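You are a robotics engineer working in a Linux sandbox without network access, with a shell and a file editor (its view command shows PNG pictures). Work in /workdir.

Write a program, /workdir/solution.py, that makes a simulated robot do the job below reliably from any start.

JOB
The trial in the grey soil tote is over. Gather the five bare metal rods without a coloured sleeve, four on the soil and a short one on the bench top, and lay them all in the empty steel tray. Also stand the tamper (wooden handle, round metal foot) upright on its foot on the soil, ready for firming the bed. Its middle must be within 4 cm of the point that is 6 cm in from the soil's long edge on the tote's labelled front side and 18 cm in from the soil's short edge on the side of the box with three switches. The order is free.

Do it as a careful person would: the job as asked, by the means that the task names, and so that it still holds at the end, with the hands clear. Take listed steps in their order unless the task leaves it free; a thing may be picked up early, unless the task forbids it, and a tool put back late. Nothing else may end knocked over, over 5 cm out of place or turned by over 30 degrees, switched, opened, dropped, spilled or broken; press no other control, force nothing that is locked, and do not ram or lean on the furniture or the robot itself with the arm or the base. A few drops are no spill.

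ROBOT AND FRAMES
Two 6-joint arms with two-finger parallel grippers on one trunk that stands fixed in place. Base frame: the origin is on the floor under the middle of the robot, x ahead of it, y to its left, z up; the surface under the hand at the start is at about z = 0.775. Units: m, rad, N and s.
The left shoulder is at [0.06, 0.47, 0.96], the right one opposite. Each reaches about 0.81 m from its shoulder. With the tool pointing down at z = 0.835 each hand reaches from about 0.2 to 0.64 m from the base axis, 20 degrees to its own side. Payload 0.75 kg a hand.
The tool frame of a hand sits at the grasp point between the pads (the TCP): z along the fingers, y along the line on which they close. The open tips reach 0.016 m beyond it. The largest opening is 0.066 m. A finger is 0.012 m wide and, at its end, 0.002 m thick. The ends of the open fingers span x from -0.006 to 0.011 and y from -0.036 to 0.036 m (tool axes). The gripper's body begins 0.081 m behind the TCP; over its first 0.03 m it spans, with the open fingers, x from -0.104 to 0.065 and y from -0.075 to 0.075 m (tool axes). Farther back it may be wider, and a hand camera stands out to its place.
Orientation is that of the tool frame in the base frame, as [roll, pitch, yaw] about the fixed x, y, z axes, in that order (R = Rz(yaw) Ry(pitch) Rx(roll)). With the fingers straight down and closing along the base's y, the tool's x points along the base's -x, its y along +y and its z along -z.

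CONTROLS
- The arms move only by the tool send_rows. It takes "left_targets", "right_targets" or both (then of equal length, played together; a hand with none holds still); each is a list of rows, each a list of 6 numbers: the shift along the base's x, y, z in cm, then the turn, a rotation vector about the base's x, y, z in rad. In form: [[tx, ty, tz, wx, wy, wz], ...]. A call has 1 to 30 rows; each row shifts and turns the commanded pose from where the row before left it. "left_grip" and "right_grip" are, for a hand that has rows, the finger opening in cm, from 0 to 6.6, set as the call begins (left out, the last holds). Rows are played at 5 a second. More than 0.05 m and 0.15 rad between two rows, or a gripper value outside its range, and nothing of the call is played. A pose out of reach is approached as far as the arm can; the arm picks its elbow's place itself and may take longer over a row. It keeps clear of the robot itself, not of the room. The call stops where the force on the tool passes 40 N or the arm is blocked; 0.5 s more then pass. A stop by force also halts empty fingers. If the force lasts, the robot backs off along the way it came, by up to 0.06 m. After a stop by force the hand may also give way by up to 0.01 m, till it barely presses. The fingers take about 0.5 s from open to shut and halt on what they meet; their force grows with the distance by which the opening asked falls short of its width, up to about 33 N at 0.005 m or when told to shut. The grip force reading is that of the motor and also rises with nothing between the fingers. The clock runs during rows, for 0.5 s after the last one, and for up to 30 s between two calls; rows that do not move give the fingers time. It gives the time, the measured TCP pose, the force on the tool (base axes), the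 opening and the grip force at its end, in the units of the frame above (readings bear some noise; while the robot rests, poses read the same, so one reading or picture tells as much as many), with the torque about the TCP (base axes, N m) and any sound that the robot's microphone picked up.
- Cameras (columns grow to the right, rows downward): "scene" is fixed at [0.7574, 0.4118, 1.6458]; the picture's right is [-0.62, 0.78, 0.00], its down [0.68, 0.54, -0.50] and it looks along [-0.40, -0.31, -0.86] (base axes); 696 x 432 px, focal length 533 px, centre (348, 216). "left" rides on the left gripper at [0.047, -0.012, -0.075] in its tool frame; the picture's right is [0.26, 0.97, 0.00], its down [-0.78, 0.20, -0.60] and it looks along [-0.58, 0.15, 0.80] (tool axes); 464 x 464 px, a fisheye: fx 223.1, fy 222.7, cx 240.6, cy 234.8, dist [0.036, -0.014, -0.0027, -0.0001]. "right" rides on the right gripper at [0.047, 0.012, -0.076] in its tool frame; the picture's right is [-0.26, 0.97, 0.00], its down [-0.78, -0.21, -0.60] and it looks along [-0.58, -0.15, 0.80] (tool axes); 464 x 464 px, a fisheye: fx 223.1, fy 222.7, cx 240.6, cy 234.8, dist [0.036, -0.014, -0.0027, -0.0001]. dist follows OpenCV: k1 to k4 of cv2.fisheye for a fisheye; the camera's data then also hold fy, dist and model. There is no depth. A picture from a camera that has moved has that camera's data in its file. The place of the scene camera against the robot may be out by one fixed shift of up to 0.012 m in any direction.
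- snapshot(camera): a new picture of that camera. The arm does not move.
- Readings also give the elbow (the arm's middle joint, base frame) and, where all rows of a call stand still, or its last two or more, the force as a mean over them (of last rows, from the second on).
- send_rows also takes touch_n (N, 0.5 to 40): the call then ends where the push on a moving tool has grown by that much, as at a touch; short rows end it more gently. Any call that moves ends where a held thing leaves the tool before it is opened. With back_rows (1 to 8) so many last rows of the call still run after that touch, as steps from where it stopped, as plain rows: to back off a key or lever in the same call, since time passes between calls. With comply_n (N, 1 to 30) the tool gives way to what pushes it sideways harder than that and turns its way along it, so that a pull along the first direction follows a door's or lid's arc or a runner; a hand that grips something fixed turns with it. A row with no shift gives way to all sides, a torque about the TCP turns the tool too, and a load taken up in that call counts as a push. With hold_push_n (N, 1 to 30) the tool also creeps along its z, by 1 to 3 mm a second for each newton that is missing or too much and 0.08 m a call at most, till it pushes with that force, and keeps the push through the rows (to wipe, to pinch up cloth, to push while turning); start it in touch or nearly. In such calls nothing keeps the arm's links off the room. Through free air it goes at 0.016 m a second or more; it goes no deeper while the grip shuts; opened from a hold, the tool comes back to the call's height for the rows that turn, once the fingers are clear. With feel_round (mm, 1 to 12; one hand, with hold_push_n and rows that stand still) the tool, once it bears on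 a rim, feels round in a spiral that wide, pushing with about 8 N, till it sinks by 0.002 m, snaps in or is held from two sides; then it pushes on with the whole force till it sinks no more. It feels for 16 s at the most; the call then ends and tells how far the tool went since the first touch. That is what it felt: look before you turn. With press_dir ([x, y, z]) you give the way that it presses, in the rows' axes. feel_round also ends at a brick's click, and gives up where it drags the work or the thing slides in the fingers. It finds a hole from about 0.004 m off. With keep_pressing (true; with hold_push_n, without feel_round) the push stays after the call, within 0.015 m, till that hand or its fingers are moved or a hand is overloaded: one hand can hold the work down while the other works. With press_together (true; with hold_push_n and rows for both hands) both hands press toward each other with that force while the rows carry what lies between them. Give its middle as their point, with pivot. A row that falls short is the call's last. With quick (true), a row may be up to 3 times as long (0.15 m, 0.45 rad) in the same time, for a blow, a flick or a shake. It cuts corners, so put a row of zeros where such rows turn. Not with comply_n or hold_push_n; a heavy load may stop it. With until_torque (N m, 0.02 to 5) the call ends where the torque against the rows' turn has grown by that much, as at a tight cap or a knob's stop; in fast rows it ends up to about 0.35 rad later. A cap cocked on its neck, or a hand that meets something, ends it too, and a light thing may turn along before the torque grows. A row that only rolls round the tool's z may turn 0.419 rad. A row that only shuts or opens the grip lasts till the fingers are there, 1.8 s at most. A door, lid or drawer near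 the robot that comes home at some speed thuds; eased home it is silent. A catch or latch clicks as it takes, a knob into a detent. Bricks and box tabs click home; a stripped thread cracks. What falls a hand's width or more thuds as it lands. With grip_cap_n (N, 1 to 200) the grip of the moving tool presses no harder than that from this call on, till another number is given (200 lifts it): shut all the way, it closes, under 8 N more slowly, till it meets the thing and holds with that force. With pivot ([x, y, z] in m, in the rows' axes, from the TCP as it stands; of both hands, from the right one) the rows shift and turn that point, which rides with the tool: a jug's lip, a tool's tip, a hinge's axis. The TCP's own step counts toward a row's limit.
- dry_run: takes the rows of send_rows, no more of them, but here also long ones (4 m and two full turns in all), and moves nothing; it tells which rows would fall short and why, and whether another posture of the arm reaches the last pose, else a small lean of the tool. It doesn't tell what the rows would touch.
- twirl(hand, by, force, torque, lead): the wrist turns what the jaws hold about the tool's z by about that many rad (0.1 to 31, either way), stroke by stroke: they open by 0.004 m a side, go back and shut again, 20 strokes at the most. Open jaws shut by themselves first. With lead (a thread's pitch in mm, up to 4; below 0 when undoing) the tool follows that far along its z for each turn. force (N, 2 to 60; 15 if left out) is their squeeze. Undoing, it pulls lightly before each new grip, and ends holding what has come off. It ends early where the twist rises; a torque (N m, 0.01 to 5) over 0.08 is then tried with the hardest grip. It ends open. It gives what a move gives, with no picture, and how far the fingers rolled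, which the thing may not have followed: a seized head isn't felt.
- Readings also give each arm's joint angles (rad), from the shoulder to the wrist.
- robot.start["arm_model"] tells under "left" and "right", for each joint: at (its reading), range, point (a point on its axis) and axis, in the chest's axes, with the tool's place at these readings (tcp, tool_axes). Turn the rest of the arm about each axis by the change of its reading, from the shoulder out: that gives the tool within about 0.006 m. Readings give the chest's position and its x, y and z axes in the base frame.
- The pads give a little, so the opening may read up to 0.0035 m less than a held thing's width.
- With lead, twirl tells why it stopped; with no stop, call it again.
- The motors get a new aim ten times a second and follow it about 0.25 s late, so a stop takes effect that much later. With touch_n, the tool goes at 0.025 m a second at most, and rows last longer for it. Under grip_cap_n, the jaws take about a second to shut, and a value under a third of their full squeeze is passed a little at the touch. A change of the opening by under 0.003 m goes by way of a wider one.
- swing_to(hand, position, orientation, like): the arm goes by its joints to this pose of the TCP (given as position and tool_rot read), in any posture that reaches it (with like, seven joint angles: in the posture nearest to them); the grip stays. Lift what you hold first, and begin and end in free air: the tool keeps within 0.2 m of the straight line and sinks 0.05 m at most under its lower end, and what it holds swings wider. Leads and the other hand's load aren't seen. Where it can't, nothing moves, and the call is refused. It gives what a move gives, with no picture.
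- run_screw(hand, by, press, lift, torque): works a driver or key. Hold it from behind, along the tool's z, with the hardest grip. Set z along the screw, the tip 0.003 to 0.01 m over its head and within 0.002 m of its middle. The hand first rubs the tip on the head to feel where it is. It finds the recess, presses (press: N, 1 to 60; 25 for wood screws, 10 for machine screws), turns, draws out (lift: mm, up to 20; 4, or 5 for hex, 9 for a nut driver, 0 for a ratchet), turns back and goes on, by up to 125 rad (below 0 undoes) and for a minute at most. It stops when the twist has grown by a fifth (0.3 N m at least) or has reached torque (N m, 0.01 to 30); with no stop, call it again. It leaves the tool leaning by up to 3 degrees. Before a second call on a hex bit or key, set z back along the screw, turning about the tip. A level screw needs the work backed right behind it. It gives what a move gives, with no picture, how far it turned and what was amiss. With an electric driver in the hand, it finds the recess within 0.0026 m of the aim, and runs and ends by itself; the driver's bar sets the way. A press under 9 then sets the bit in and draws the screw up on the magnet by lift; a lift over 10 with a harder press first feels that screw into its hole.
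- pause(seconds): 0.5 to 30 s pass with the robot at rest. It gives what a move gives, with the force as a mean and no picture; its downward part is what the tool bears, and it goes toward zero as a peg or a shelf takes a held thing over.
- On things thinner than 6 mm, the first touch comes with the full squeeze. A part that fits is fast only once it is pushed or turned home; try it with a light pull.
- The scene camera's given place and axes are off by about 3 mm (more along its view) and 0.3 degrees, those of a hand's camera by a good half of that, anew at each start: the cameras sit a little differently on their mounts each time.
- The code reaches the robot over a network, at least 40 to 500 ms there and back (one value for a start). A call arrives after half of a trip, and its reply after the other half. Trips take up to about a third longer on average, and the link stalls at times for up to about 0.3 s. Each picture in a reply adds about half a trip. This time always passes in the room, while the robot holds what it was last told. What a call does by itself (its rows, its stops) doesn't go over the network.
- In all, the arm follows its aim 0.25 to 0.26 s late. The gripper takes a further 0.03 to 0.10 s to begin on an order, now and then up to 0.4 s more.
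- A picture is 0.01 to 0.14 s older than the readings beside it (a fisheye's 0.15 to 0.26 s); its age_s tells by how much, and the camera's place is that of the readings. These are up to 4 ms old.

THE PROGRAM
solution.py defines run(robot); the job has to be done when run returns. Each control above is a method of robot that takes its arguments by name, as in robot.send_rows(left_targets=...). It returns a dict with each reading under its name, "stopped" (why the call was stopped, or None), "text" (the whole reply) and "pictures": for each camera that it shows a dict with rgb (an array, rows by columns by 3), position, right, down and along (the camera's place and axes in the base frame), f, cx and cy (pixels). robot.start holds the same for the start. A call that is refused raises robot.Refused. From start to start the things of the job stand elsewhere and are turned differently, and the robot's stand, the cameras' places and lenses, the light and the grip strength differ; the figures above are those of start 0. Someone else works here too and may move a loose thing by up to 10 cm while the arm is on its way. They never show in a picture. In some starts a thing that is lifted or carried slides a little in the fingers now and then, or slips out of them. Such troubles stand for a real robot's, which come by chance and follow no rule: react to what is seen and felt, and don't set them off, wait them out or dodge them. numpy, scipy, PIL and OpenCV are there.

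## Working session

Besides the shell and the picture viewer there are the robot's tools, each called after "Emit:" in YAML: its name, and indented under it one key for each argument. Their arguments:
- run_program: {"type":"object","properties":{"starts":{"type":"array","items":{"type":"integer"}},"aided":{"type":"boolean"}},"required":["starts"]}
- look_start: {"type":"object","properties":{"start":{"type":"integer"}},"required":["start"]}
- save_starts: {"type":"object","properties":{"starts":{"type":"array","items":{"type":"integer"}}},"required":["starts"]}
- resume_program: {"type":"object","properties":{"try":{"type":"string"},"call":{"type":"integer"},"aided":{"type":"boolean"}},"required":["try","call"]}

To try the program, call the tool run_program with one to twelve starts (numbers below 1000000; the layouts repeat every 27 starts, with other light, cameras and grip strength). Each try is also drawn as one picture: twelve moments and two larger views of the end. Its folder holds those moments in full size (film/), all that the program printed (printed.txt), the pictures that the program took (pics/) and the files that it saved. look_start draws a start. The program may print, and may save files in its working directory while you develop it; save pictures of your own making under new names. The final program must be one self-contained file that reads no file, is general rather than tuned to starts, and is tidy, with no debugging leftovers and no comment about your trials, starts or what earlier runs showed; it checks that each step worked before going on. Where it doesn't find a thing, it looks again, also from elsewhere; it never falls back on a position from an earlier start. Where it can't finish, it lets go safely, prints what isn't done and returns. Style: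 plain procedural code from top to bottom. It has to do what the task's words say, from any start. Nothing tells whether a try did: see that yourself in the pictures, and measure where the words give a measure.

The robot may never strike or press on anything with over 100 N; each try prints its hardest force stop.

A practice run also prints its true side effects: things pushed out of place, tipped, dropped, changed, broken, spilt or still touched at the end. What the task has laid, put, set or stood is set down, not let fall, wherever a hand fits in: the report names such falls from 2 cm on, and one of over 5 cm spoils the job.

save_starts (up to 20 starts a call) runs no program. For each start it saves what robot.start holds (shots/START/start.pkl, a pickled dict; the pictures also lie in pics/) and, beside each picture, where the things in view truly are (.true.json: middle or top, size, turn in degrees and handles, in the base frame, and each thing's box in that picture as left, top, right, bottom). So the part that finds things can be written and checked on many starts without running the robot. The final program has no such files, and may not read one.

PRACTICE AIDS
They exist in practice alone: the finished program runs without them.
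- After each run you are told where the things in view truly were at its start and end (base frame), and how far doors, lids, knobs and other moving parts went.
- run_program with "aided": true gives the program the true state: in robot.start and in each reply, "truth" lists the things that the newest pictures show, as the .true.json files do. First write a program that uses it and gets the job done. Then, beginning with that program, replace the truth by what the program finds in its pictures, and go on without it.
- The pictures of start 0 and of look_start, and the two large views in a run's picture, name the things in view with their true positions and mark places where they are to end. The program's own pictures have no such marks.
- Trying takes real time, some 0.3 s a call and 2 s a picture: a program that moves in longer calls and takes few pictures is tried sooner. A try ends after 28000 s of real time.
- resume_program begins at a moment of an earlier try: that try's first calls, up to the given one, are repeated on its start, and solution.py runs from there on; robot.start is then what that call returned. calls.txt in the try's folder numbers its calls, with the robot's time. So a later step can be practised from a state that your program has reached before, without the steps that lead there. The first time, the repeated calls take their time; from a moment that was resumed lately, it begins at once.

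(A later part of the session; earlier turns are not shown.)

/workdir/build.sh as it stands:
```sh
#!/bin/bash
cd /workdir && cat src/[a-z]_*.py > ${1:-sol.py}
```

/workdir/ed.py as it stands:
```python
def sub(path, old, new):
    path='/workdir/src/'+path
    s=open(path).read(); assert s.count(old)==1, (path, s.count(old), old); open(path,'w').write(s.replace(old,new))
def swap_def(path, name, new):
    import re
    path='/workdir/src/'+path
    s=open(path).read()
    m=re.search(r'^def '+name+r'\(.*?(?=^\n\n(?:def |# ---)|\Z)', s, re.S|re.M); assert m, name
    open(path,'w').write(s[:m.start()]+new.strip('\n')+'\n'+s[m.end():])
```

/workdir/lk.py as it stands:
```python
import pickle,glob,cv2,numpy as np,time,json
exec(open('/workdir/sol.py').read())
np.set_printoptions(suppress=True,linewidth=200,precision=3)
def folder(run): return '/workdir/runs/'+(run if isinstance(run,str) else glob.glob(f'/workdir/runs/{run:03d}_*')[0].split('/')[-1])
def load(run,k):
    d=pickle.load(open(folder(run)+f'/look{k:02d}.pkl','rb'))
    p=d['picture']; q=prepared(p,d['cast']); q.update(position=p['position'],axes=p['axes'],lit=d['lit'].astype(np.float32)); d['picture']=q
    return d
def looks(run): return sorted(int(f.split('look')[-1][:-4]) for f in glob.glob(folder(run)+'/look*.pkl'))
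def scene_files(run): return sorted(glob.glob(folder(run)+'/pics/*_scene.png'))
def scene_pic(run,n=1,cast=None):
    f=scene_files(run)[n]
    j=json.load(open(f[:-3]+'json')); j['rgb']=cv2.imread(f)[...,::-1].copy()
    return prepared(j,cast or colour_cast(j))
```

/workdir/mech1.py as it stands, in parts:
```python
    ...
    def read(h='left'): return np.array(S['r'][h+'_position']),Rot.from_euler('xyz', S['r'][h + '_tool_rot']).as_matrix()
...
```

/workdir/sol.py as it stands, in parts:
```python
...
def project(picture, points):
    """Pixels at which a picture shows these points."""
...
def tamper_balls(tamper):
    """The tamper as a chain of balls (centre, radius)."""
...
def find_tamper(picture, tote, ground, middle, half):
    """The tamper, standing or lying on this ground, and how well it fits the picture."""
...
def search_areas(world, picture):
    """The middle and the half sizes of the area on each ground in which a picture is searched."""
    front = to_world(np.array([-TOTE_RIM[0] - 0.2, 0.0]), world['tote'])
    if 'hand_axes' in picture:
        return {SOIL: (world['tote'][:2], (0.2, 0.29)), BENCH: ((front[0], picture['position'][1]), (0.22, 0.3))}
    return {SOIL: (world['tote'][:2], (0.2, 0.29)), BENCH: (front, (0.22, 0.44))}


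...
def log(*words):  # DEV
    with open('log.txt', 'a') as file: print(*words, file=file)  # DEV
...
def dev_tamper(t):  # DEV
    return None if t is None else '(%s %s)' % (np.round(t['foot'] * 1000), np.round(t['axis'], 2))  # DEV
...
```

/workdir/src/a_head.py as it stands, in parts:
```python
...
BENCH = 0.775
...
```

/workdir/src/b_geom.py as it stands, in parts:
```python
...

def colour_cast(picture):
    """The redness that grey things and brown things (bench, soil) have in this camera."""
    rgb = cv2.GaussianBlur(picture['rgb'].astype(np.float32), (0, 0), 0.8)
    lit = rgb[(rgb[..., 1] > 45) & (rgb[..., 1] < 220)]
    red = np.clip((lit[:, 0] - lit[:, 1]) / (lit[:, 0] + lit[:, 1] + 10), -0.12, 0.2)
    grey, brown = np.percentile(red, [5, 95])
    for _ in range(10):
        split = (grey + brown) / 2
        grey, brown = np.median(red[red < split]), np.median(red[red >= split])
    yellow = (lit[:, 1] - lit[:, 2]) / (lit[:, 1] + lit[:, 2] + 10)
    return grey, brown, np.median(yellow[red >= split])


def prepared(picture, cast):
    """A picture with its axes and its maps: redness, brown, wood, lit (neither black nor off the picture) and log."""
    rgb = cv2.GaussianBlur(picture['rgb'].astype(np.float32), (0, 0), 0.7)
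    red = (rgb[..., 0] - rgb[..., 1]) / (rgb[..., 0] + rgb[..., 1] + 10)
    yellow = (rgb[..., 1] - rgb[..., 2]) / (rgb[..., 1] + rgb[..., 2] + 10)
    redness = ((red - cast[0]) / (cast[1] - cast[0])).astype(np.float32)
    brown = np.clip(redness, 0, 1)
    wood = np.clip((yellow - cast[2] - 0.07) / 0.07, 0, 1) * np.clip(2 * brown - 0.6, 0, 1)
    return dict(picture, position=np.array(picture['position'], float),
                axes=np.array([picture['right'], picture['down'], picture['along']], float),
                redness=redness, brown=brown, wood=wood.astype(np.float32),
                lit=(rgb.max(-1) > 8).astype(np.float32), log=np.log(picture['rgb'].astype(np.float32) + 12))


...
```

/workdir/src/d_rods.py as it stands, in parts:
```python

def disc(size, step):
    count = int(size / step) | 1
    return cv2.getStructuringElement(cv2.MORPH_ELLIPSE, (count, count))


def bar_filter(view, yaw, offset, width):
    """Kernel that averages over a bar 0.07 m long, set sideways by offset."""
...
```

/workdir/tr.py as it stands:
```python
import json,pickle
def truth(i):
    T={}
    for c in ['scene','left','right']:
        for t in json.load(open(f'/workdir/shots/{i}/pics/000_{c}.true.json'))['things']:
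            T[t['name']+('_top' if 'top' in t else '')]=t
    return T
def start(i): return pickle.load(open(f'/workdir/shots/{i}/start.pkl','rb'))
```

View /workdir/v/a.png

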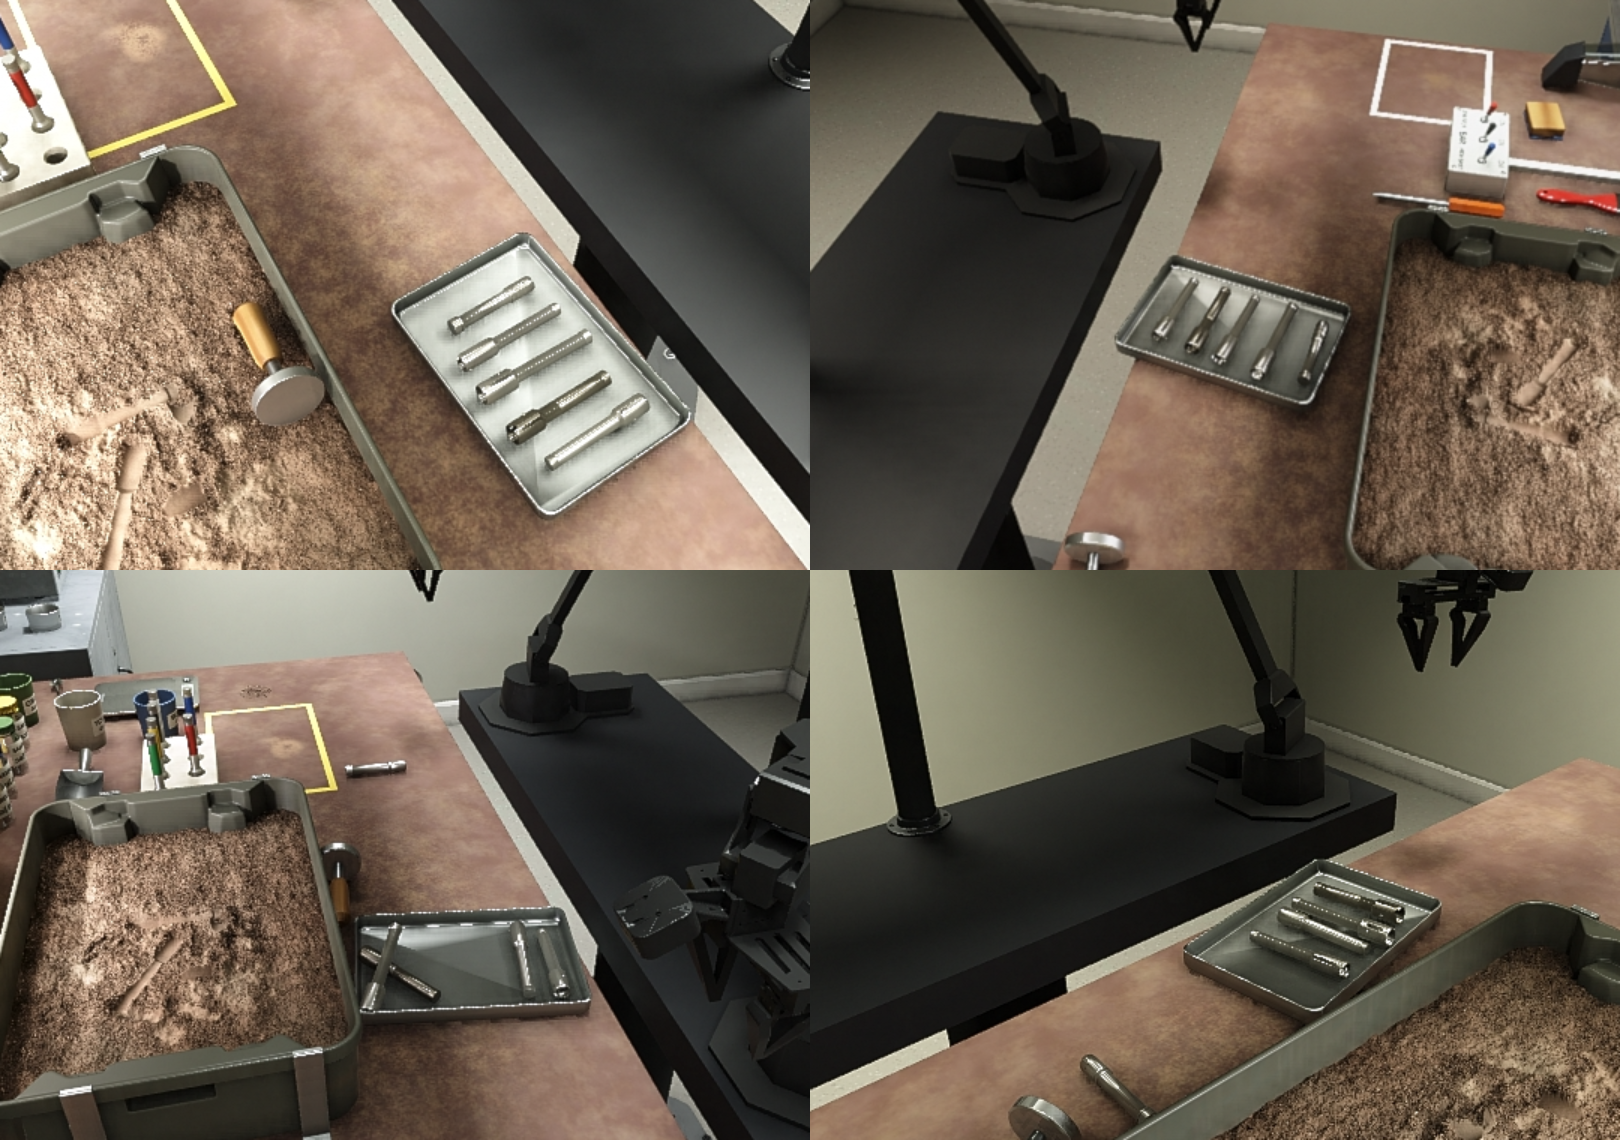

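```bash
cd /workdir && grep -n "in tray\|   lay\|STEP\|SURVEY\|   down\|NOT LOC\|   rod" runs/021_start33/log.txt | cut -c1-260 | sed -n 1,75p
```

```text
14:   rod (679 160 -1 L140 w15 s1.00 ny g0.848)
15:   rod (674 307 2 L130 w14 s1.00 ny g0.848)
16:   rod (683 191 5 L152 w16 s1.00 ny g0.848)
17:   rod (679 255 -4 L132 w13 s0.98 yy g0.848)
18:   rod (445 -16 -0 L116 w13 s0.99 yy g0.775)
19:   in tray [] []
20:STEP left (674 307 2 L130 w14 s1.00 ny g0.848) [ 0.671  0.306  0.865 -3.111 -0.09  -0.55 ] 0.66
30:   down [-0.2  0.9 -3.   3.3  0.7 -6. ]
44:   lay [ 0.298  0.26   0.794 -1.731  0.    -0.456] 0.14
55:   down [ 0.9  0.4  3.   6.5  5.6 -6.1]
65:   in tray ['(293 270 84 L125 w0 s0.88 yy g0.778)', '(435 183 144 L125 w0 s0.52 yy g0.778)'] [True]
66:STEP left (679 255 -4 L132 w13 s0.98 yy g0.848) [ 0.675  0.255  0.865 -3.203 -0.09  -0.55 ] 0.68
77:   down [-0.6 -0.5 -4.1  0.4  2.3  2.1]
91:SURVEY
98:   rod (680 160 -2 L140 w15 s1.00 ny g0.848)
99:   rod (684 191 5 L152 w17 s0.98 ny g0.848)
100:   rod (668 207 45 L158 w15 s0.93 yy g0.848)
101:   rod (446 -16 -0 L116 w14 s0.99 yy g0.775)
102:   in tray ['(289 274 75 L125 w0 s0.70 yy g0.778)'] [True]
103:STEP left (684 191 5 L152 w17 s0.98 ny g0.848) [ 0.679  0.19   0.862 -3.049 -0.    -0.75 ] 1.51
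123:   down [ 1.3 -1.3  4.8 -8.9 -0.2 13.4]
140:      look8 off [ 8.5 12.4 -6.1] slack [-1.3  2.5  3.1] 1 NOT LOCATED
146:      look9 off [ 8.5 12.4 -6.1] slack [-1.3  2.5  3.1] 6 NOT LOCATED
151:      look10 off [ 8.5 12.4 -6.1] slack [-1.3  2.5  3.1] 8 NOT LOCATED
167:   down [ -0.5  -0.4 -12.2  -0.6  -7.2  18.9]
174:SURVEY
181:   rod (794 207 -168 L156 w14 s1.00 yy g0.848)
182:   rod (679 145 12 L140 w15 s1.00 ny g0.848)
183:   rod (669 257 -2 L128 w13 s0.97 ny g0.848)
184:   rod (907 3 -87 L92 w9 s0.46 yy g0.848)
185:   rod (446 -16 -0 L116 w14 s0.99 yy g0.775)
186:   in tray ['(289 273 75 L125 w0 s0.70 yy g0.778)'] [True]
187:STEP left (669 257 -2 L128 w13 s0.97 ny g0.848) [ 0.666  0.258  0.864 -3.177 -0.    -0.5  ] 0.59
198:   down [ 1.1 -0.7 -3.1  7.4 -3.1  2.1]
214:   lay [ 0.343  0.254  0.794 -1.733  0.    -0.498] 0.34
226:   down [ 0.3 -0.1  2.8  4.7  9.2 -0. ]
234:   in tray ['(345 259 81 L125 w0 s0.94 yy g0.778)', '(292 277 81 L125 w0 s0.88 yy g0.778)', '(429 187 144 L125 w0 s0.58 yy g0.778)'] [True, True]
235:STEP left (679 145 12 L140 w15 s1.00 ny g0.848) [ 0.671  0.144  0.866 -2.934  0.27  -0.6  ] 2.67
247:   down [  4.   -1.8   4.6 -17.4   2.3 -23.4]
264:   lay [ 0.393  0.243  0.793 -1.738  0.    -0.625] 0.57
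274:   down [ 2.2 -0.6 12.4 -0.7  8.2 -1.7]
283:   in tray ['(346 259 81 L125 w0 s0.94 yy g0.778)', '(390 243 81 L125 w0 s0.91 yy g0.778)', '(291 273 81 L125 w0 s0.88 yy g0.778)', '(435 183 144 L125 w0 s0.60 yy g0.778)'] [True, True, True]
284:STEP left (794 207 -168 L156 w14 s1.00 yy g0.848) [ 0.76   0.204  0.87   0.214 -0.45   0.85 ] 4.53
292:   down [ 0.5 -1.   0.1  5.9  1.1  4.4]
307:   lay [ 0.443  0.277  0.797 -1.736  0.     0.764] 1.74
317:   down [ 1.5 -3.1  2.3  1.   7.8  9.8]
326:   in tray ['(345 258 81 L125 w0 s0.94 yy g0.778)', '(390 243 81 L125 w0 s0.91 yy g0.778)', '(452 254 81 L125 w0 s0.90 yy g0.778)', '(294 272 84 L125 w0 s0.88 yy g0.778)'] [True, True, True, True]
327:STEP left (446 -16 -0 L116 w14 s0.99 yy g0.775) [ 0.456 -0.015  0.796 -0.005 -0.18   0.35 ] 0.38
335:   down [-0.6  0.6  2.2 -2.8  1.7  1.3]
349:   lay [ 0.489  0.221  0.799 -1.733  0.15   0.451] 1.25
358:   down [ 5.6 -2.7  0.6  4.1 23.5  7.8]
368:   in tray ['(343 259 81 L125 w0 s0.94 yy g0.778)', '(388 244 81 L125 w0 s0.91 yy g0.778)', '(447 229 81 L125 w0 s0.90 yy g0.778)', '(291 276 81 L125 w0 s0.88 yy g0.778)', '(508 249 78 L125 w0 s0.63 yy g0.778)'] [True, True, True, True, True]
369:STEP left tamper [ 0.306 -0.1    0.873 -1.163  0.     0.6  ] 0.18
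379:   down [ 0.3  0.6 -3.9  0.8  1.6  3.3]
389:SURVEY
395:   rod (312 -162 -76 L104 w12 s0.83 yn g0.775)
396:   in tray ['(342 268 78 L125 w0 s0.83 yy g0.778)', '(391 263 81 L125 w0 s0.74 yy g0.778)', '(449 258 81 L125 w0 s0.72 yy g0.778)', '(289 280 78 L125 w0 s0.70 yy g0.778)', '(504 224 78 L125 w0 s0.65 yy g0.778)'] [True, True, True, True, True]
400:   in tray ['(343 254 81 L125 w0 s0.91 yy g0.778)', '(388 243 81 L125 w0 s0.88 yy g0.778)', '(448 246 84 L125 w0 s0.87 yy g0.778)', '(289 267 81 L125 w0 s0.86 yy g0.778)', '(508 249 78 L125 w0 s0.59 yy g0.778)'] [True, True, True, True, True]
404:   in tray ['(449 258 81 L125 w0 s0.92 yy g0.778)', '(503 227 78 L125 w0 s0.91 yy g0.778)', '(387 249 78 L125 w0 s0.89 yy g0.778)', '(340 263 81 L125 w0 s0.87 yy g0.778)', '(286 270 78 L125 w0 s0.72 yy g0.778)'] [True, True, True, True, True]
408:   in tray ['(344 258 81 L125 w0 s0.95 yy g0.778)', '(388 240 81 L125 w0 s0.93 yy g0.778)', '(292 287 81 L125 w0 s0.87 yy g0.778)', '(444 223 66 L125 w0 s0.41 yy g0.778)'] [True, True, True, True, False]
413:   in tray ['(504 228 81 L125 w0 s0.93 yy g0.778)', '(445 219 81 L125 w0 s0.90 yy g0.778)', '(391 262 81 L125 w0 s0.88 yy g0.778)', '(357 279 81 L125 w0 s0.68 yy g0.778)'] [False, True, True, True]
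420:   rod (316 -212 102 L120 w14 s0.46 yn g0.775)
421:STEP right tamper [ 0.347 -0.233  0.791 -1.4    0.    -0.3  ] 5.31
425:SURVEY
430:   rod (907 2 -88 L96 w9 s0.47 yy g0.848)
431:   in tray ['(345 269 81 L125 w0 s0.82 yy g0.778)', '(390 259 81 L125 w0 s0.73 yy g0.778)', '(449 258 81 L125 w0 s0.72 yy g0.778)', '(289 279 78 L125 w0 s0.71 yy g0.778)', '(504 226 81 L125 w0 s0.64 yy g0.778)'] [True, True, True, True]
432:   rod (504 226 81 L125 w0 s0.64 yy g0.778)
436:   in tray ['(343 254 81 L125 w0 s0.92 yy g0.778)', '(388 244 81 L125 w0 s0.88 yy g0.778)', '(289 268 81 L125 w0 s0.87 yy g0.778)', '(448 248 84 L125 w0 s0.87 yy g0.778)', '(507 247 78 L125 w0 s0.53 yy g0.778)'] [True, True, True, True]
437:   rod (507 247 78 L125 w0 s0.53 yy g0.778)
441:   in tray ['(447 252 81 L125 w0 s0.92 yy g0.778)', '(503 228 78 L125 w0 s0.91 yy g0.778)', '(388 254 78 L125 w0 s0.89 yy g0.778)', '(342 262 84 L125 w0 s0.86 yy g0.778)', '(289 274 81 L125 w0 s0.75 yy g0.778)'] [True, True, True, True]
442:   rod (503 228 78 L125 w0 s0.91 yy g0.778)
446:   in tray ['(344 257 81 L125 w0 s0.94 yy g0.778)', '(388 240 81 L125 w0 s0.93 yy g0.778)', '(293 292 81 L125 w0 s0.84 yy g0.778)', '(444 223 66 L125 w0 s0.43 yy g0.778)'] [True, True, True, True]
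451:   in tray ['(504 227 81 L125 w0 s0.92 yy g0.778)', '(445 220 81 L125 w0 s0.89 yy g0.778)', '(391 259 81 L125 w0 s0.88 yy g0.778)', '(350 288 90 L125 w0 s0.67 yy g0.778)'] [False, True, True, True]
457:   rod (318 -210 102 L118 w16 s0.52 yn g0.775)
460:      look35 off [ 4.3 -4.   0.9] slack [-0.4  2.5 -1.8] 0 NOT LOCATED
```

```bash
cd /workdir && for d in runs/019* runs/020* runs/021*; do python3 - $d <<'E'
import sys,re,numpy as np
L=open(sys.argv[1]+'/log.txt').read().split('\n')
P=[np.array(re.findall(r'-?\d+\.?',l.split('[')[1]),float) for l in L if 'TRUE steel tray' in l]
print(sys.argv[1][5:],len(P),np.round(P[-1]-P[0])[[0,1,3]],end=' | ')
E
done; echo; grep -n "TRUE steel tray" -B3 runs/021_start39/log.txt runs/021_start35/log.txt | cut -c13-150 | head -60
```

```text
019_start10 3 [6. 0. 0.] | 019_start13 2 [ 3. -4.  1.] | 019_start14 2 [-6.  0.  0.] | 019_start16 2 [-1.  3.  0.] | 019_start17 4 [-1.  7.  1.] | 019_start18 2 [-1. -3.  0.] | 019_start19 2 [-3. -1.  0.] | 019_start20 4 [-12.  -3.   1.] | 019_start21 2 [ 1. -8.  0.] | 019_start4 5 [7. 3. 0.] | 019_start6 1 [0. 0. 0.] | 019_start8 4 [ -1. -19.   1.] | 020_start20 4 [-3.  0.  1.] | 020_start22 1 [0. 0. 0.] | 020_start23 4 [  3. -14.   1.] | 020_start24 3 [-7.  0.  0.] | 020_start25 5 [-1.  6.  0.] | 020_start26 4 [-7. 14.  0.] | 020_start27 3 [-3.  6.  0.] | 020_start28 4 [12.  2.  0.] | 020_start29 3 [0. 0. 0.] | 020_start30 1 [0. 0. 0.] | 020_start31 2 [-2.  3. -1.] | 020_start32 2 [ 1. -8.  0.] | 021_start32 3 [  2. -10.   0.] | 021_start33 4 [1. 0. 0.] | 021_start34 4 [ 3. -7.  0.] | 021_start35 6 [  3. -12.  -1.] | 021_start36 4 [ 1. -5.  0.] | 021_start37 6 [29. -6. -2.] | 021_start38 4 [  6. -18.   0.] | 021_start39 7 [  6. -30.   0.] | 
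rt39/log.txt-4-          TRUE bottom metal rod [626. 108. 857. -91.  90.]
rt39/log.txt-5-          TRUE short metal rod [394. -67. 785. -90.  90.]
rt39/log.txt-6-          TRUE soil tamper [ 397. -137.  842.  -85.    0.]
rt39/log.txt:7:          TRUE steel tray [379. 192. 787.  92.   0.]

rt39/log.txt-62-   52.8 l n1 [377 298 804] [ 2  9 17] L0.335 F [0 1 4] g12.3   
rt39/log.txt-63-   54.2 l n3 [378 299 805] [ 2  9 17] L0.335 F [ 5 -2  0] g32.7   
rt39/log.txt-64-          TRUE top metal rod [373. 293. 789. -88.  88.]
rt39/log.txt:65:          TRUE steel tray [381. 183. 787.  92.   0.]

rt39/log.txt-187-  207.5 l n1 [377 141 800] [-177    0  -35] L0.394 F [0 1 5] g14.4   
rt39/log.txt-188-  208.9 l n3 [378 142 801] [-177    0  -34] L0.394 F [ 4 -3  1] g34.5   
rt39/log.txt-189-          TRUE bottom metal rod [386. 129. 789. -87.  88.]
rt39/log.txt:190:          TRUE steel tray [382. 178. 787.  92.   0.]

rt39/log.txt-300-          TRUE long metal rod [386. 180. 791. -88.  88.]
rt39/log.txt-301-          TRUE bottom metal rod [389. 137. 789. -86.  88.]
rt39/log.txt-302-          TRUE soil tamper [495.  51. 814.  15.  86.]
rt39/log.txt:303:          TRUE steel tray [385. 174. 787.  93.   0.]
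rt39/log.txt-304-   down [  1.4  -1.1   8.4   5.8  -8.5 -19.4]
rt39/log.txt-305-  365.2 l n2 [491  87 802] [106 -17 -24] L0.483 F [-10   6  14] g24.5   
rt39/log.txt-306-          TRUE long metal rod [389. 180. 791. -87.  88.]
rt39/log.txt:307:          TRUE steel tray [388. 174. 787.  93.   0.]

rt39/log.txt-369-   down [ 4.5  3.4  3.9 12.4 18.8 18. ]
rt39/log.txt-370-  443.1 r n1 [406  91 803] [ 3 18 22] L0.562 F [ 7 12  8] g14.4   
rt39/log.txt-371-  444.4 r n3 [405  94 807] [ 3 19 22] L0.562 F [ 6 11  7] g33.7   
rt39/log.txt:372:          TRUE steel tray [388. 169. 787.  93.   0.]

rt39/log.txt-376-          TRUE long metal rod [386. 174. 791. -88.  88.]
rt39/log.txt-377-          TRUE bottom metal rod [387. 131. 789. -84.  88.]
rt39/log.txt-378-          TRUE short metal rod [384.  80. 789. -87.  90.]
rt39/log.txt:379:          TRUE steel tray [385. 162. 787.  92.   0.]

rt35/log.txt-4-          TRUE bottom metal rod [626. 108. 857. -91.  90.]
rt35/log.txt-5-          TRUE short metal rod [394. -67. 785. -90.  90.]
rt35/log.txt-6-          TRUE soil tamper [ 305. -183.  842.   15.    0.]
rt35/log.txt:7:          TRUE steel tray [406. 184. 787. -96.   0.]

rt35/log.txt-55-   40.9 l n1 [419 281 799] [-6  8 18] L0.366 F [2 1 3] g14.4   
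rt35/log.txt-56-   42.1 l n3 [419 282 801] [-6  9 18] L0.365 F [ 5 -1  2] g34.1   
rt35/log.txt-57-          TRUE top metal rod [412. 275. 789. -97.  88.]
rt35/log.txt:58:          TRUE steel tray [406. 176. 787. -95.   0.]

rt35/log.txt-96-   82.3 l n1 [407 222 800] [-185   -9  -27] L0.368 F [-2  4  5] g16.9   
rt35/log.txt-97-   83.4 l n3 [408 224 802] [-185   -9  -26] L0.369 F [0 4 5] g36.8   
rt35/log.txt-98-          TRUE thick metal rod [409. 221. 791. -95.  88.]
rt35/log.txt:99:          TRUE steel tray [404. 169. 787. -95.   0.]

rt35/log.txt-297-          TRUE short metal rod [392.  67. 789. -95.  90.]
rt35/log.txt-298-  283.7 l n5 [399  70 845] [-5  2 28] L0.475 F [ -1   1 -10] g34.9   
rt35/log.txt-299-          TRUE long metal rod [ 385.  173.  791. -133.   88.]
rt35/log.txt:300:          TRUE steel tray [402. 172. 787. -95.   0.]

rt35/log.txt-422-          TRUE thick metal rod [406. 240. 791. -86.  88.]
rt35/log.txt-423-          TRUE long metal rod [383. 183. 790. -94.  88.]
rt35/log.txt-424-          TRUE soil tamper [463. 162. 805.  86.  99.]
rt35/log.txt:425:          TRUE steel tray [405. 170. 787. -95.   0.]

rt35/log.txt-430-          TRUE long metal rod [ 388.  180.  791. -104.   88.]
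```

```bash
cd /workdir && sed -n 103,174p runs/021_start33/log.txt | cut -c1-170; python3 - <<'E'
exec(open('/workdir/lk.py').read())
ims=[]
for k in (7,8,9,10):
    d=load('021_start33',k); ims.append(d['picture']['rgb'][...,::-1])
r2=[]
for k in looks('021_start33'):
    d=load('021_start33',k)
    if d['pose'][1]<-0.05 and k>24 and len(r2)<4: r2.append(d['picture']['rgb'][...,::-1]); print(k,d['pose'],d['ok'])
cv2.imwrite('v/a.png',np.vstack([np.hstack(ims),np.hstack(r2)]))
E
```

```text
STEP left (684 191 5 L152 w17 s0.98 ny g0.848) [ 0.679  0.19   0.862 -3.049 -0.    -0.75 ] 1.51
   97.9 l n28 [679 194 955] [-175   10  -42] L0.560 F [-23  14  -3] g65.8   
   99.3 l n3 [681 189 958] [-174    5  -49] L0.555 F [ 7 -4  5] g65.8   
      look6 off [ 6.4 12.2 -4.3] slack [-2.4  3.1  4. ] (179, 221) 
   again ['(711 193 3 L100 w16 s0.99 yy g0.848)']
   grasp [ 0.733  0.197  0.87   0.061 -0.27   0.8  ] 5.17 (711 193 3 L100 w16 s0.99 yy g0.848)
  107.9 l n29 [729 221 962] [  6 -15  40] L0.591 F [-32  15  -6] g65.8   
  109.1 l n3 [732 222 938] [  5 -17  47] L0.569 F [ 29 -15   0] g65.8   
  110.3 l n3 [732 222 962] [  4 -19  48] L0.568 F [ 21 -10  -2] g65.8   
      look7 off [ 8.5 12.4 -6.1] slack [-1.3  2.5  3.1] (94, 118) 
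   again ['(735 196 3 L60 w16 s0.87 ny g0.848)']
   grasp [ 0.72   0.197  0.869  0.058 -0.18   0.85 ] 1.75 (713 195 3 L104 w16 s0.99 ny g0.848)
  113.7 l n4 [720 209 941] [  3 -11  51] L0.562 F [12 -6  2] g28.9   
  114.9 l n3 [718 207 924] [  3 -10  49] L0.563 F [-22  14   0] g28.9   
  116.2 l n3 [719 203 894] [  4 -10  49] L0.563 F [-22  12   3] g28.9   
  117.6 l n4 [723 196 878] [  3 -10  50] L0.565 F [-8  6  8] g28.9   
          TRUE thick metal rod [680. 207. 870. -46.  76.]
  118.8 l n3 [723 194 875] [  2 -11  50] L0.564 F [-1  3  9] g28.2   
          TRUE thick metal rod [679. 207. 869. -51.  74.]
  120.0 l n3 [721 195 873] [  3 -10  49] L0.564 F [-7  5 12] g28.3   
   down [ 1.3 -1.3  4.8 -8.9 -0.2 13.4]
  121.2 l n2 [721 195 871] [  3 -11  49] L0.564 F [ 0  2 12] g14.9   
          TRUE thick metal rod [674. 204. 868. -67.  73.]
  122.8 l n5 [717 203 876] [ 5 -9 45] L0.569 F [ 6  1 -9] g14.9   
          TRUE thick metal rod [670. 209. 869. -66.  72.]
          TRUE long metal rod [675. 194. 858. -82.  92.]
  124.6 l n5 [715 195 941] [  5 -12  49] L0.569 F [ -3   2 -10] g14.8   
          TRUE thick metal rod [663. 220. 858. -62.  86.]
          TRUE long metal rod [684. 184. 900. -70. 125.]
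          TRUE bottom metal rod [677. 148. 857. -81.  91.]
  129.0 l n19 [ 411  205 1022] [-92  -5  -2] L0.522 F [ 17 -13   2] g13.9   
          TRUE thick metal rod [666. 253. 858.  89.  90.]
          TRUE long metal rod [ 404.  145.  979. -140.  139.]
  130.2 l n3 [403 209 992] [-93   2  -6] L0.489 F [ 16 -14   3] g13.9   
          TRUE long metal rod [ 403.  153.  945. -141.  142.]
  131.2 l n2 [ 386  207 1002] [-99   1  -5] L0.487 F [ 13 -12   1] g13.9   
          TRUE long metal rod [ 380.  150.  954. -147.  142.]
      look8 off [ 8.5 12.4 -6.1] slack [-1.3  2.5  3.1] 1 NOT LOCATED
   tray [ 0.408  0.258 -0.163] 0.19
  136.2 l n3 [ 383  210 1025] [-100   -1   -6] L0.500 F [  0   0 -10] g13.8   
          TRUE long metal rod [ 373.  155.  977. -147.  144.]
  137.2 l n2 [ 384  209 1030] [-99   0  -6] L0.502 F [ -2   1 -11] g13.8   
          TRUE long metal rod [ 375.  154.  981. -147.  144.]
      look9 off [ 8.5 12.4 -6.1] slack [-1.3  2.5  3.1] 6 NOT LOCATED
   tray [ 0.407  0.261 -0.15 ] 0.21
  142.0 l n3 [ 385  209 1062] [-99   0  -6] L0.519 F [ -2   2 -11] g13.8   
          TRUE long metal rod [ 376.  154. 1014. -148.  144.]
  143.0 l n2 [ 385  209 1063] [-99   0  -5] L0.519 F [ 2 -3 -3] g13.8   
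      look10 off [ 8.5 12.4 -6.1] slack [-1.3  2.5  3.1] 8 NOT LOCATED
   tray [ 0.406  0.262 -0.148] 0.21
  151.3 l n20 [717 196 931] [ 9 -7 46] L0.585 F [-29  17  -3] g13.6   
          TRUE long metal rod [783. 209. 930. -70.  96.]
  152.5 l n3 [720 196 902] [  4 -10  47] L0.572 F [ 28 -19  -5] g13.6   
          TRUE long metal rod [789. 205. 902. -75.  96.]
  153.7 l n3 [721 195 929] [  3 -11  49] L0.572 F [10 -6 -8] g13.6   
          TRUE long metal rod [790. 203. 930. -77.  94.]
  154.9 l n3 [722 197 916] [  3 -11  50] L0.566 F [ 20 -13  -1] g13.7   
          TRUE long metal rod [791. 206. 919. -79.  93.]
  155.9 l n2 [721 196 913] [  3 -11  50] L0.565 F [11 -7  2] g13.7   
          TRUE long metal rod [791. 205. 916. -79.  93.]
  156.9 l n2 [719 195 909] [  3 -11  49] L0.565 F [-10   4   2] g13.7   
          TRUE long metal rod [788. 203. 911. -78.  94.]
  161.2 l n18 [720 195 859] [  3 -11  50] L0.561 F [ 4 -2  6] g13.7 HP  
          TRUE long metal rod [790. 204. 862. -79.  93.]
   down [ -0.5  -0.4 -12.2  -0.6  -7.2  18.9]
  161.9 l n1 [720 195 858] [  3 -11  50] L0.560 F [ 7 -5  2] g13.7   
  163.2 l n3 [717 188 859] [  2 -11  50] L0.560 F [-8  5  1] g43.4   
          TRUE long metal rod [788. 204. 857. -84.  88.]
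          TRUE bottom metal rod [677. 141. 857. -77.  91.]
  164.8 l n5 [715 207 898] [  3 -10  47] L0.562 F [ 1 -1 -9] g43.7   
          TRUE bottom metal rod [677. 144. 857. -78.  91.]
SURVEY
28 [ 0.476 -0.234  1.048 -0.713 -0.063 -0.094] True
29 [ 0.348 -0.248  0.929 -1.401 -0.004 -0.256] True
34 [ 0.467 -0.219  1.048 -0.238 -0.063 -0.065] True
35 [ 0.485 -0.497  1.04  -0.008  0.041 -0.143] False
```

View /workdir/v/a.png

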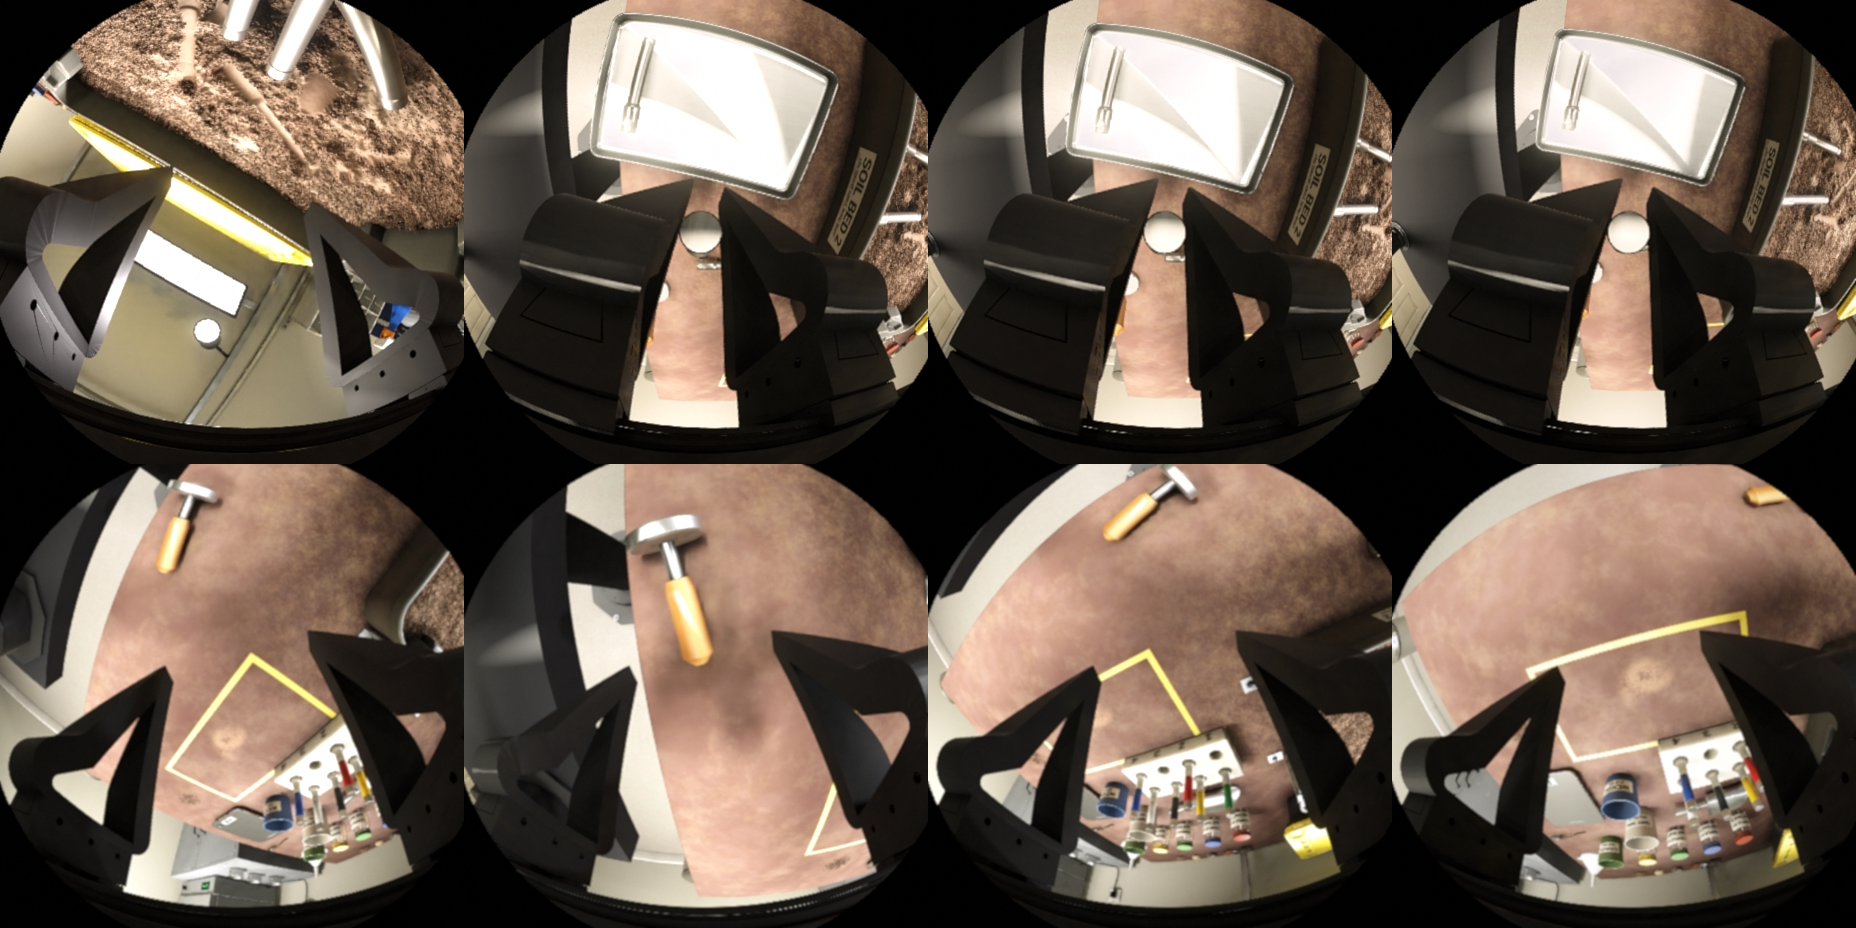

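```bash
cd /workdir && grep -n "look2[4-9]\|look3[0-5]\|TRUE soil tamper" runs/021_start33/log.txt | tail -16; python3 - <<'E'
exec(open('/workdir/lk.py').read())
ims=[];w=[]
for run,k in (('021_start33',28),('021_start33',29),('021_start33',34)):
    d=load(run,k); p=d['picture']
    t=find_tamper(p,d['world']['tote'],BENCH,(0.33,-0.2),(0.12,0.12)); print(dev_tamper(t),t['quality'],d['cast'])
    im=p['rgb'][...,::-1].copy()
    for c,r in tamper_balls(t): cv2.circle(im,tuple(int(v) for v in project(p,c)),1,(0,0,255),-1)
    ims.append(im); w.append(cv2.cvtColor((np.clip(p['wood'],0,1)*255).astype(np.uint8),cv2.COLOR_GRAY2BGR))
cv2.imwrite('v/a.png',np.vstack([np.hstack(ims),np.hstack(w)]))
E
```

```text
6:          TRUE soil tamper [304. -95. 842.  76.   0.]
382:          TRUE soil tamper [301. -87. 847.  76.   2.]
384:          TRUE soil tamper [305. -97. 882.  76.   2.]
388:          TRUE soil tamper [ 321. -202.  801.  -11.   99.]
398:      look24 off [1.5 5.  5.8] slack [-2.7  1.5  4. ] (177, 177) 
402:      look25 off [1.1 5.9 4.1] slack [-2.7  2.   3.8] (211, 213) 
406:      look26 off [1.1 7.6 4.9] slack [-2.6  1.7  4. ] (167, 177) 
411:      look27 off [1.  2.1 3.8] slack [-2.7  1.7  4. ] (239, 239) 
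418:      look28 off [ 4.9 -4.2  0.9] slack [-0.5  2.6 -1.8] (112, 118) 
423:      look29 off [ 2.9 -5.  -0.5] slack [-0.6  2.7 -1.3] (76, 80) 
434:      look30 off [1.  5.2 5.4] slack [-2.7  1.5  3.9] (170, 171) 
439:      look31 off [0.9 6.  4.3] slack [-2.7  2.   3.8] (212, 213) 
444:      look32 off [1.3 7.8 4.7] slack [-2.6  1.7  4. ] (171, 176) 
449:      look33 off [1.4 2.1 3.7] slack [-2.7  1.7  3.9] (242, 242) 
455:      look34 off [ 4.3 -4.   0.9] slack [-0.4  2.5 -1.8] (128, 133) 
460:      look35 off [ 4.3 -4.   0.9] slack [-0.4  2.5 -1.8] 0 NOT LOCATED
([ 330. -134.  812.] [ 0.17 -0.97 -0.16]) 0.48397165536880493 (np.float32(0.023036646), np.float32(0.1221948), np.float32(0.077512965))
([ 308. -138.  812.] [ 0.14 -0.98 -0.16]) 0.47607356309890747 (np.float32(0.023036646), np.float32(0.1221948), np.float32(0.077512965))
([ 251. -289.  812.] [ 0.91  0.38 -0.16]) 0.29867374897003174 (np.float32(0.023036646), np.float32(0.1221948), np.float32(0.077512965))
```

View /workdir/v/a.png

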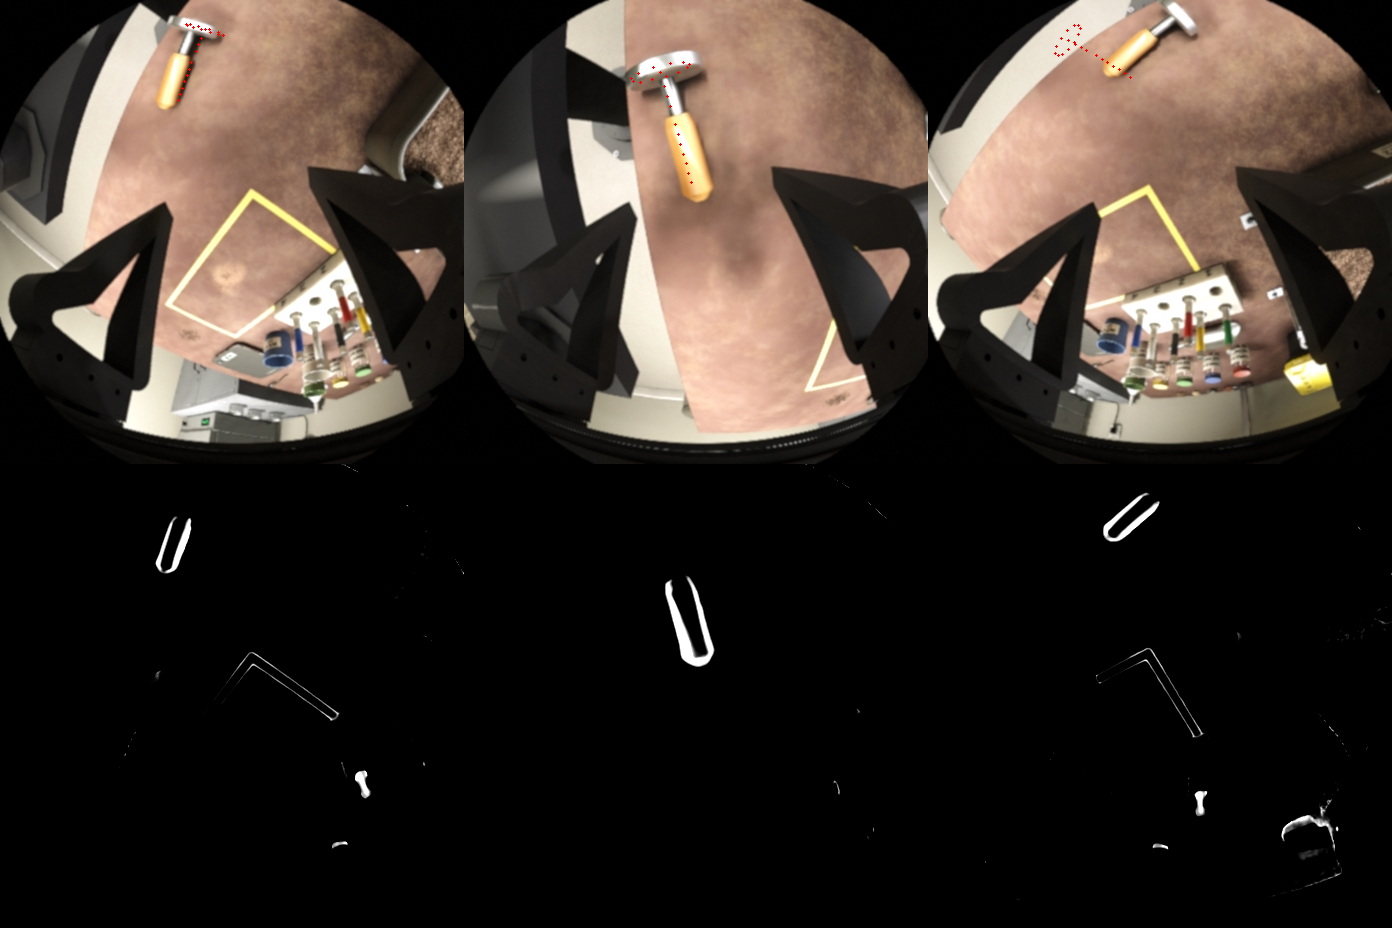

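```bash
cd /workdir && python3 - <<'E'
exec(open('/workdir/lk.py').read())
d=load('021_start33',29); p=d['picture']
print(p['rgb'][150,200:250:3]); print(p['rgb'][385,345:365:2])
d=load('021_start33',28); p=d['picture']
print(p['rgb'][80,160:195:2]); print(p['rgb'][205:220:2,278])
E
cat t_tamper.py | head -40
```

```text
[[198 156 134]
 [193 151 128]
 [204 156 114]
 [239 176  96]
 [254 188  98]
 [253 206 119]
 [254 241 184]
 [255 255 249]
 [255 255 254]
 [255 255 215]
 [254 247 178]
 [255 224 148]
 [235 176 105]
 [151 105  67]
 [155 119  95]
 [171 133 107]
 [176 137 110]]
[[255 255 247]
 [255 255 235]
 [220 192 160]
 [217 181 150]
 [220 186 155]
 [229 201 166]
 [239 216 181]
 [255 239 202]
 [255 250 216]
 [255 255 226]]
[[213 165 134]
 [230 174 116]
 [249 193 110]
 [254 218 138]
 [255 244 180]
 [255 255 220]
 [255 255 247]
 [255 254 221]
 [255 241 177]
 [254 211 139]
 [214 157  93]
 [142  94  51]
 [ 57  31  13]
 [ 58  37  26]
 [129 100  79]
 [187 151 122]
 [201 163 133]
 [205 166 135]]
[[164 130  93]
 [220 196 121]
 [255 252 150]
 [255 255 150]
 [255 254 151]
 [234 214 131]
 [170 135  90]
 [155 117  94]]
from lk import *
from tr import *
import sys
def areas(tote): return {SOIL:(tote[:2],(0.2,0.29)),BENCH:(to_world(np.array([-0.4,0.]),tote),(0.25,0.5))}
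def show(tag,pic,tote,true):
    t0=time.time()
    f=[find_tamper(pic,tote,g,*a) for g,a in areas(tote).items()]
    b=max(f,key=lambda t:t['quality']); o=min(t['quality'] for t in f)
    mid=b['foot']+0.0675*b['axis']
    print(tag,'lying' if b['lying'] else 'stand','q%.2f other %.2f'%(b['quality'],o),'err',np.round(mid*1000-true[:3]).astype(int),'dir %.0f'%np.degrees(np.arctan2(b['axis'][1],b['axis'][0])) if b['lying'] else '','true',true[3:],'%.1fs'%(time.time()-t0))
if __name__=='__main__':
  for run in sys.argv[1:]:
    ks=looks(run); d=load(run,ks[-1]); tote=d['world']['tote']
    show(run+' scene first',scene_pic(run,1),tote,load(run,ks[0])['truth']['soil tamper'])
    show(run+' scene last ',scene_pic(run,-1),tote,d['truth']['soil tamper'])
    for k in ks[-9:]:
        d=load(run,k)
        if not any(r>0.015 for c,r in d['load']): show('     look%d %s'%(k,'' if d['ok'] else 'NL'),d['picture'],tote,d['truth']['soil tamper'])
```

```bash
cd /workdir && python3 - <<'E'
from ed import *
sub('b_geom.py',"""    wood = np.clip((yellow - cast[2] - 0.07) / 0.07, 0, 1) * np.clip(2 * brown - 0.6, 0, 1)
""","""    wood = (np.clip((yellow - cast[2] - 0.07) / 0.07, 0, 1) * np.clip(2 * brown - 0.6, 0, 1)).astype(np.float32)
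    enclosed = cv2.morphologyEx(cv2.morphologyEx(wood, cv2.MORPH_OPEN, np.ones((2, 2))), cv2.MORPH_CLOSE, disc(41, 1))
    wood = np.where(rgb[..., 0] > 240, np.maximum(wood, enclosed), wood)     # glare between wooden edges is wood
""")
sub('b_geom.py',"wood=wood.astype(np.float32),","wood=wood,")
sub('d_rods.py','''def disc(size, step):
    count = int(size / step) | 1
    return cv2.getStructuringElement(cv2.MORPH_ELLIPSE, (count, count))


''','')
sub('b_geom.py','def colour_cast(','''def disc(size, step):
    count = int(size / step) | 1
    return cv2.getStructuringElement(cv2.MORPH_ELLIPSE, (count, count))


def colour_cast(''')
E
./build.sh; cat > t_tq.py <<'E'
from lk import *
import sys
for run in sys.argv[1:]:
    out=[]
    for k in looks(run):
        d=load(run,k)
        if d['load'] or d['truth']['soil tamper'][4]<45: continue
        w=d['world']; p=d['picture']; T=d['truth']['soil tamper']
        f=[find_tamper(p,w['tote'],g,*a) for g,a in search_areas(w,p).items()]
        b=max(f,key=lambda t:t['quality']); err=np.linalg.norm(((b['foot']+0.0675*b['axis'])*1000-T[:3])[:2])
        out.append('%d:%.2f%s'%(k,b['quality'],'(e%.0f)'%err if err<50 else 'x'))
    print(run,' '.join(out))
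E
python3 t_tq.py 021_start33 021_start34 021_start35 & python3 t_tq.py 021_start37 021_start38 021_start39; wait
```

```text
021_start37 26:0.25x 27:0.17x 28:0.20x 29:0.17x 30:0.17x
021_start38 16:0.15x 17:0.08x 18:0.13x 19:0.18x 20:0.66(e7) 21:0.44(e4) 22:0.13x 23:0.14x 24:0.13x 25:0.19x 26:0.71(e5) 27:0.24x 29:0.27x 30:0.58(e26) 32:0.27x 33:0.71(e8)
021_start39 17:0.44x 18:0.63x 19:0.65(e14) 20:0.72(e6) 21:0.38x 22:0.40x 23:0.27x 24:0.63(e10) 25:0.65x
021_start33 24:0.25x 25:0.15x 26:0.12x 27:0.18x 28:0.80(e3) 29:0.78(e0) 30:0.27x 31:0.17x 32:0.10x 33:0.17x 34:0.79(e2) 35:0.57x 36:0.49(e5) 37:0.27x 38:0.23x 39:0.23x 40:0.21x 41:0.10x 42:0.19x 43:0.84(e3) 44:0.57x 45:0.63(e6) 46:0.23x 47:0.23x 48:0.15x 49:0.17x 50:0.18x 51:0.85(e2) 52:0.56x 53:0.53(e6) 54:0.23x 55:0.25x 56:0.15x 57:0.16x 58:0.22x 59:0.84(e2) 60:0.58x 61:0.51(e4) 62:0.27x 63:0.21x 64:0.25x 65:0.15x 66:0.16x 67:0.22x 68:0.82(e2) 69:0.75(e0) 70:0.26x 71:0.06x 72:0.11x 73:0.22x 74:0.81(e2) 75:0.58x 76:0.58(e6) 77:0.77(e3) 78:0.27x 79:0.14x 80:0.19x 81:0.21x 82:0.81(e3) 83:0.73(e3) 84:0.25x 85:0.16x 86:0.11x 87:0.18x 88:0.81(e3)
021_start34 19:0.74(e9)
021_start35 21:0.72(e2) 25:0.64(e44) 26:0.63(e3)
```

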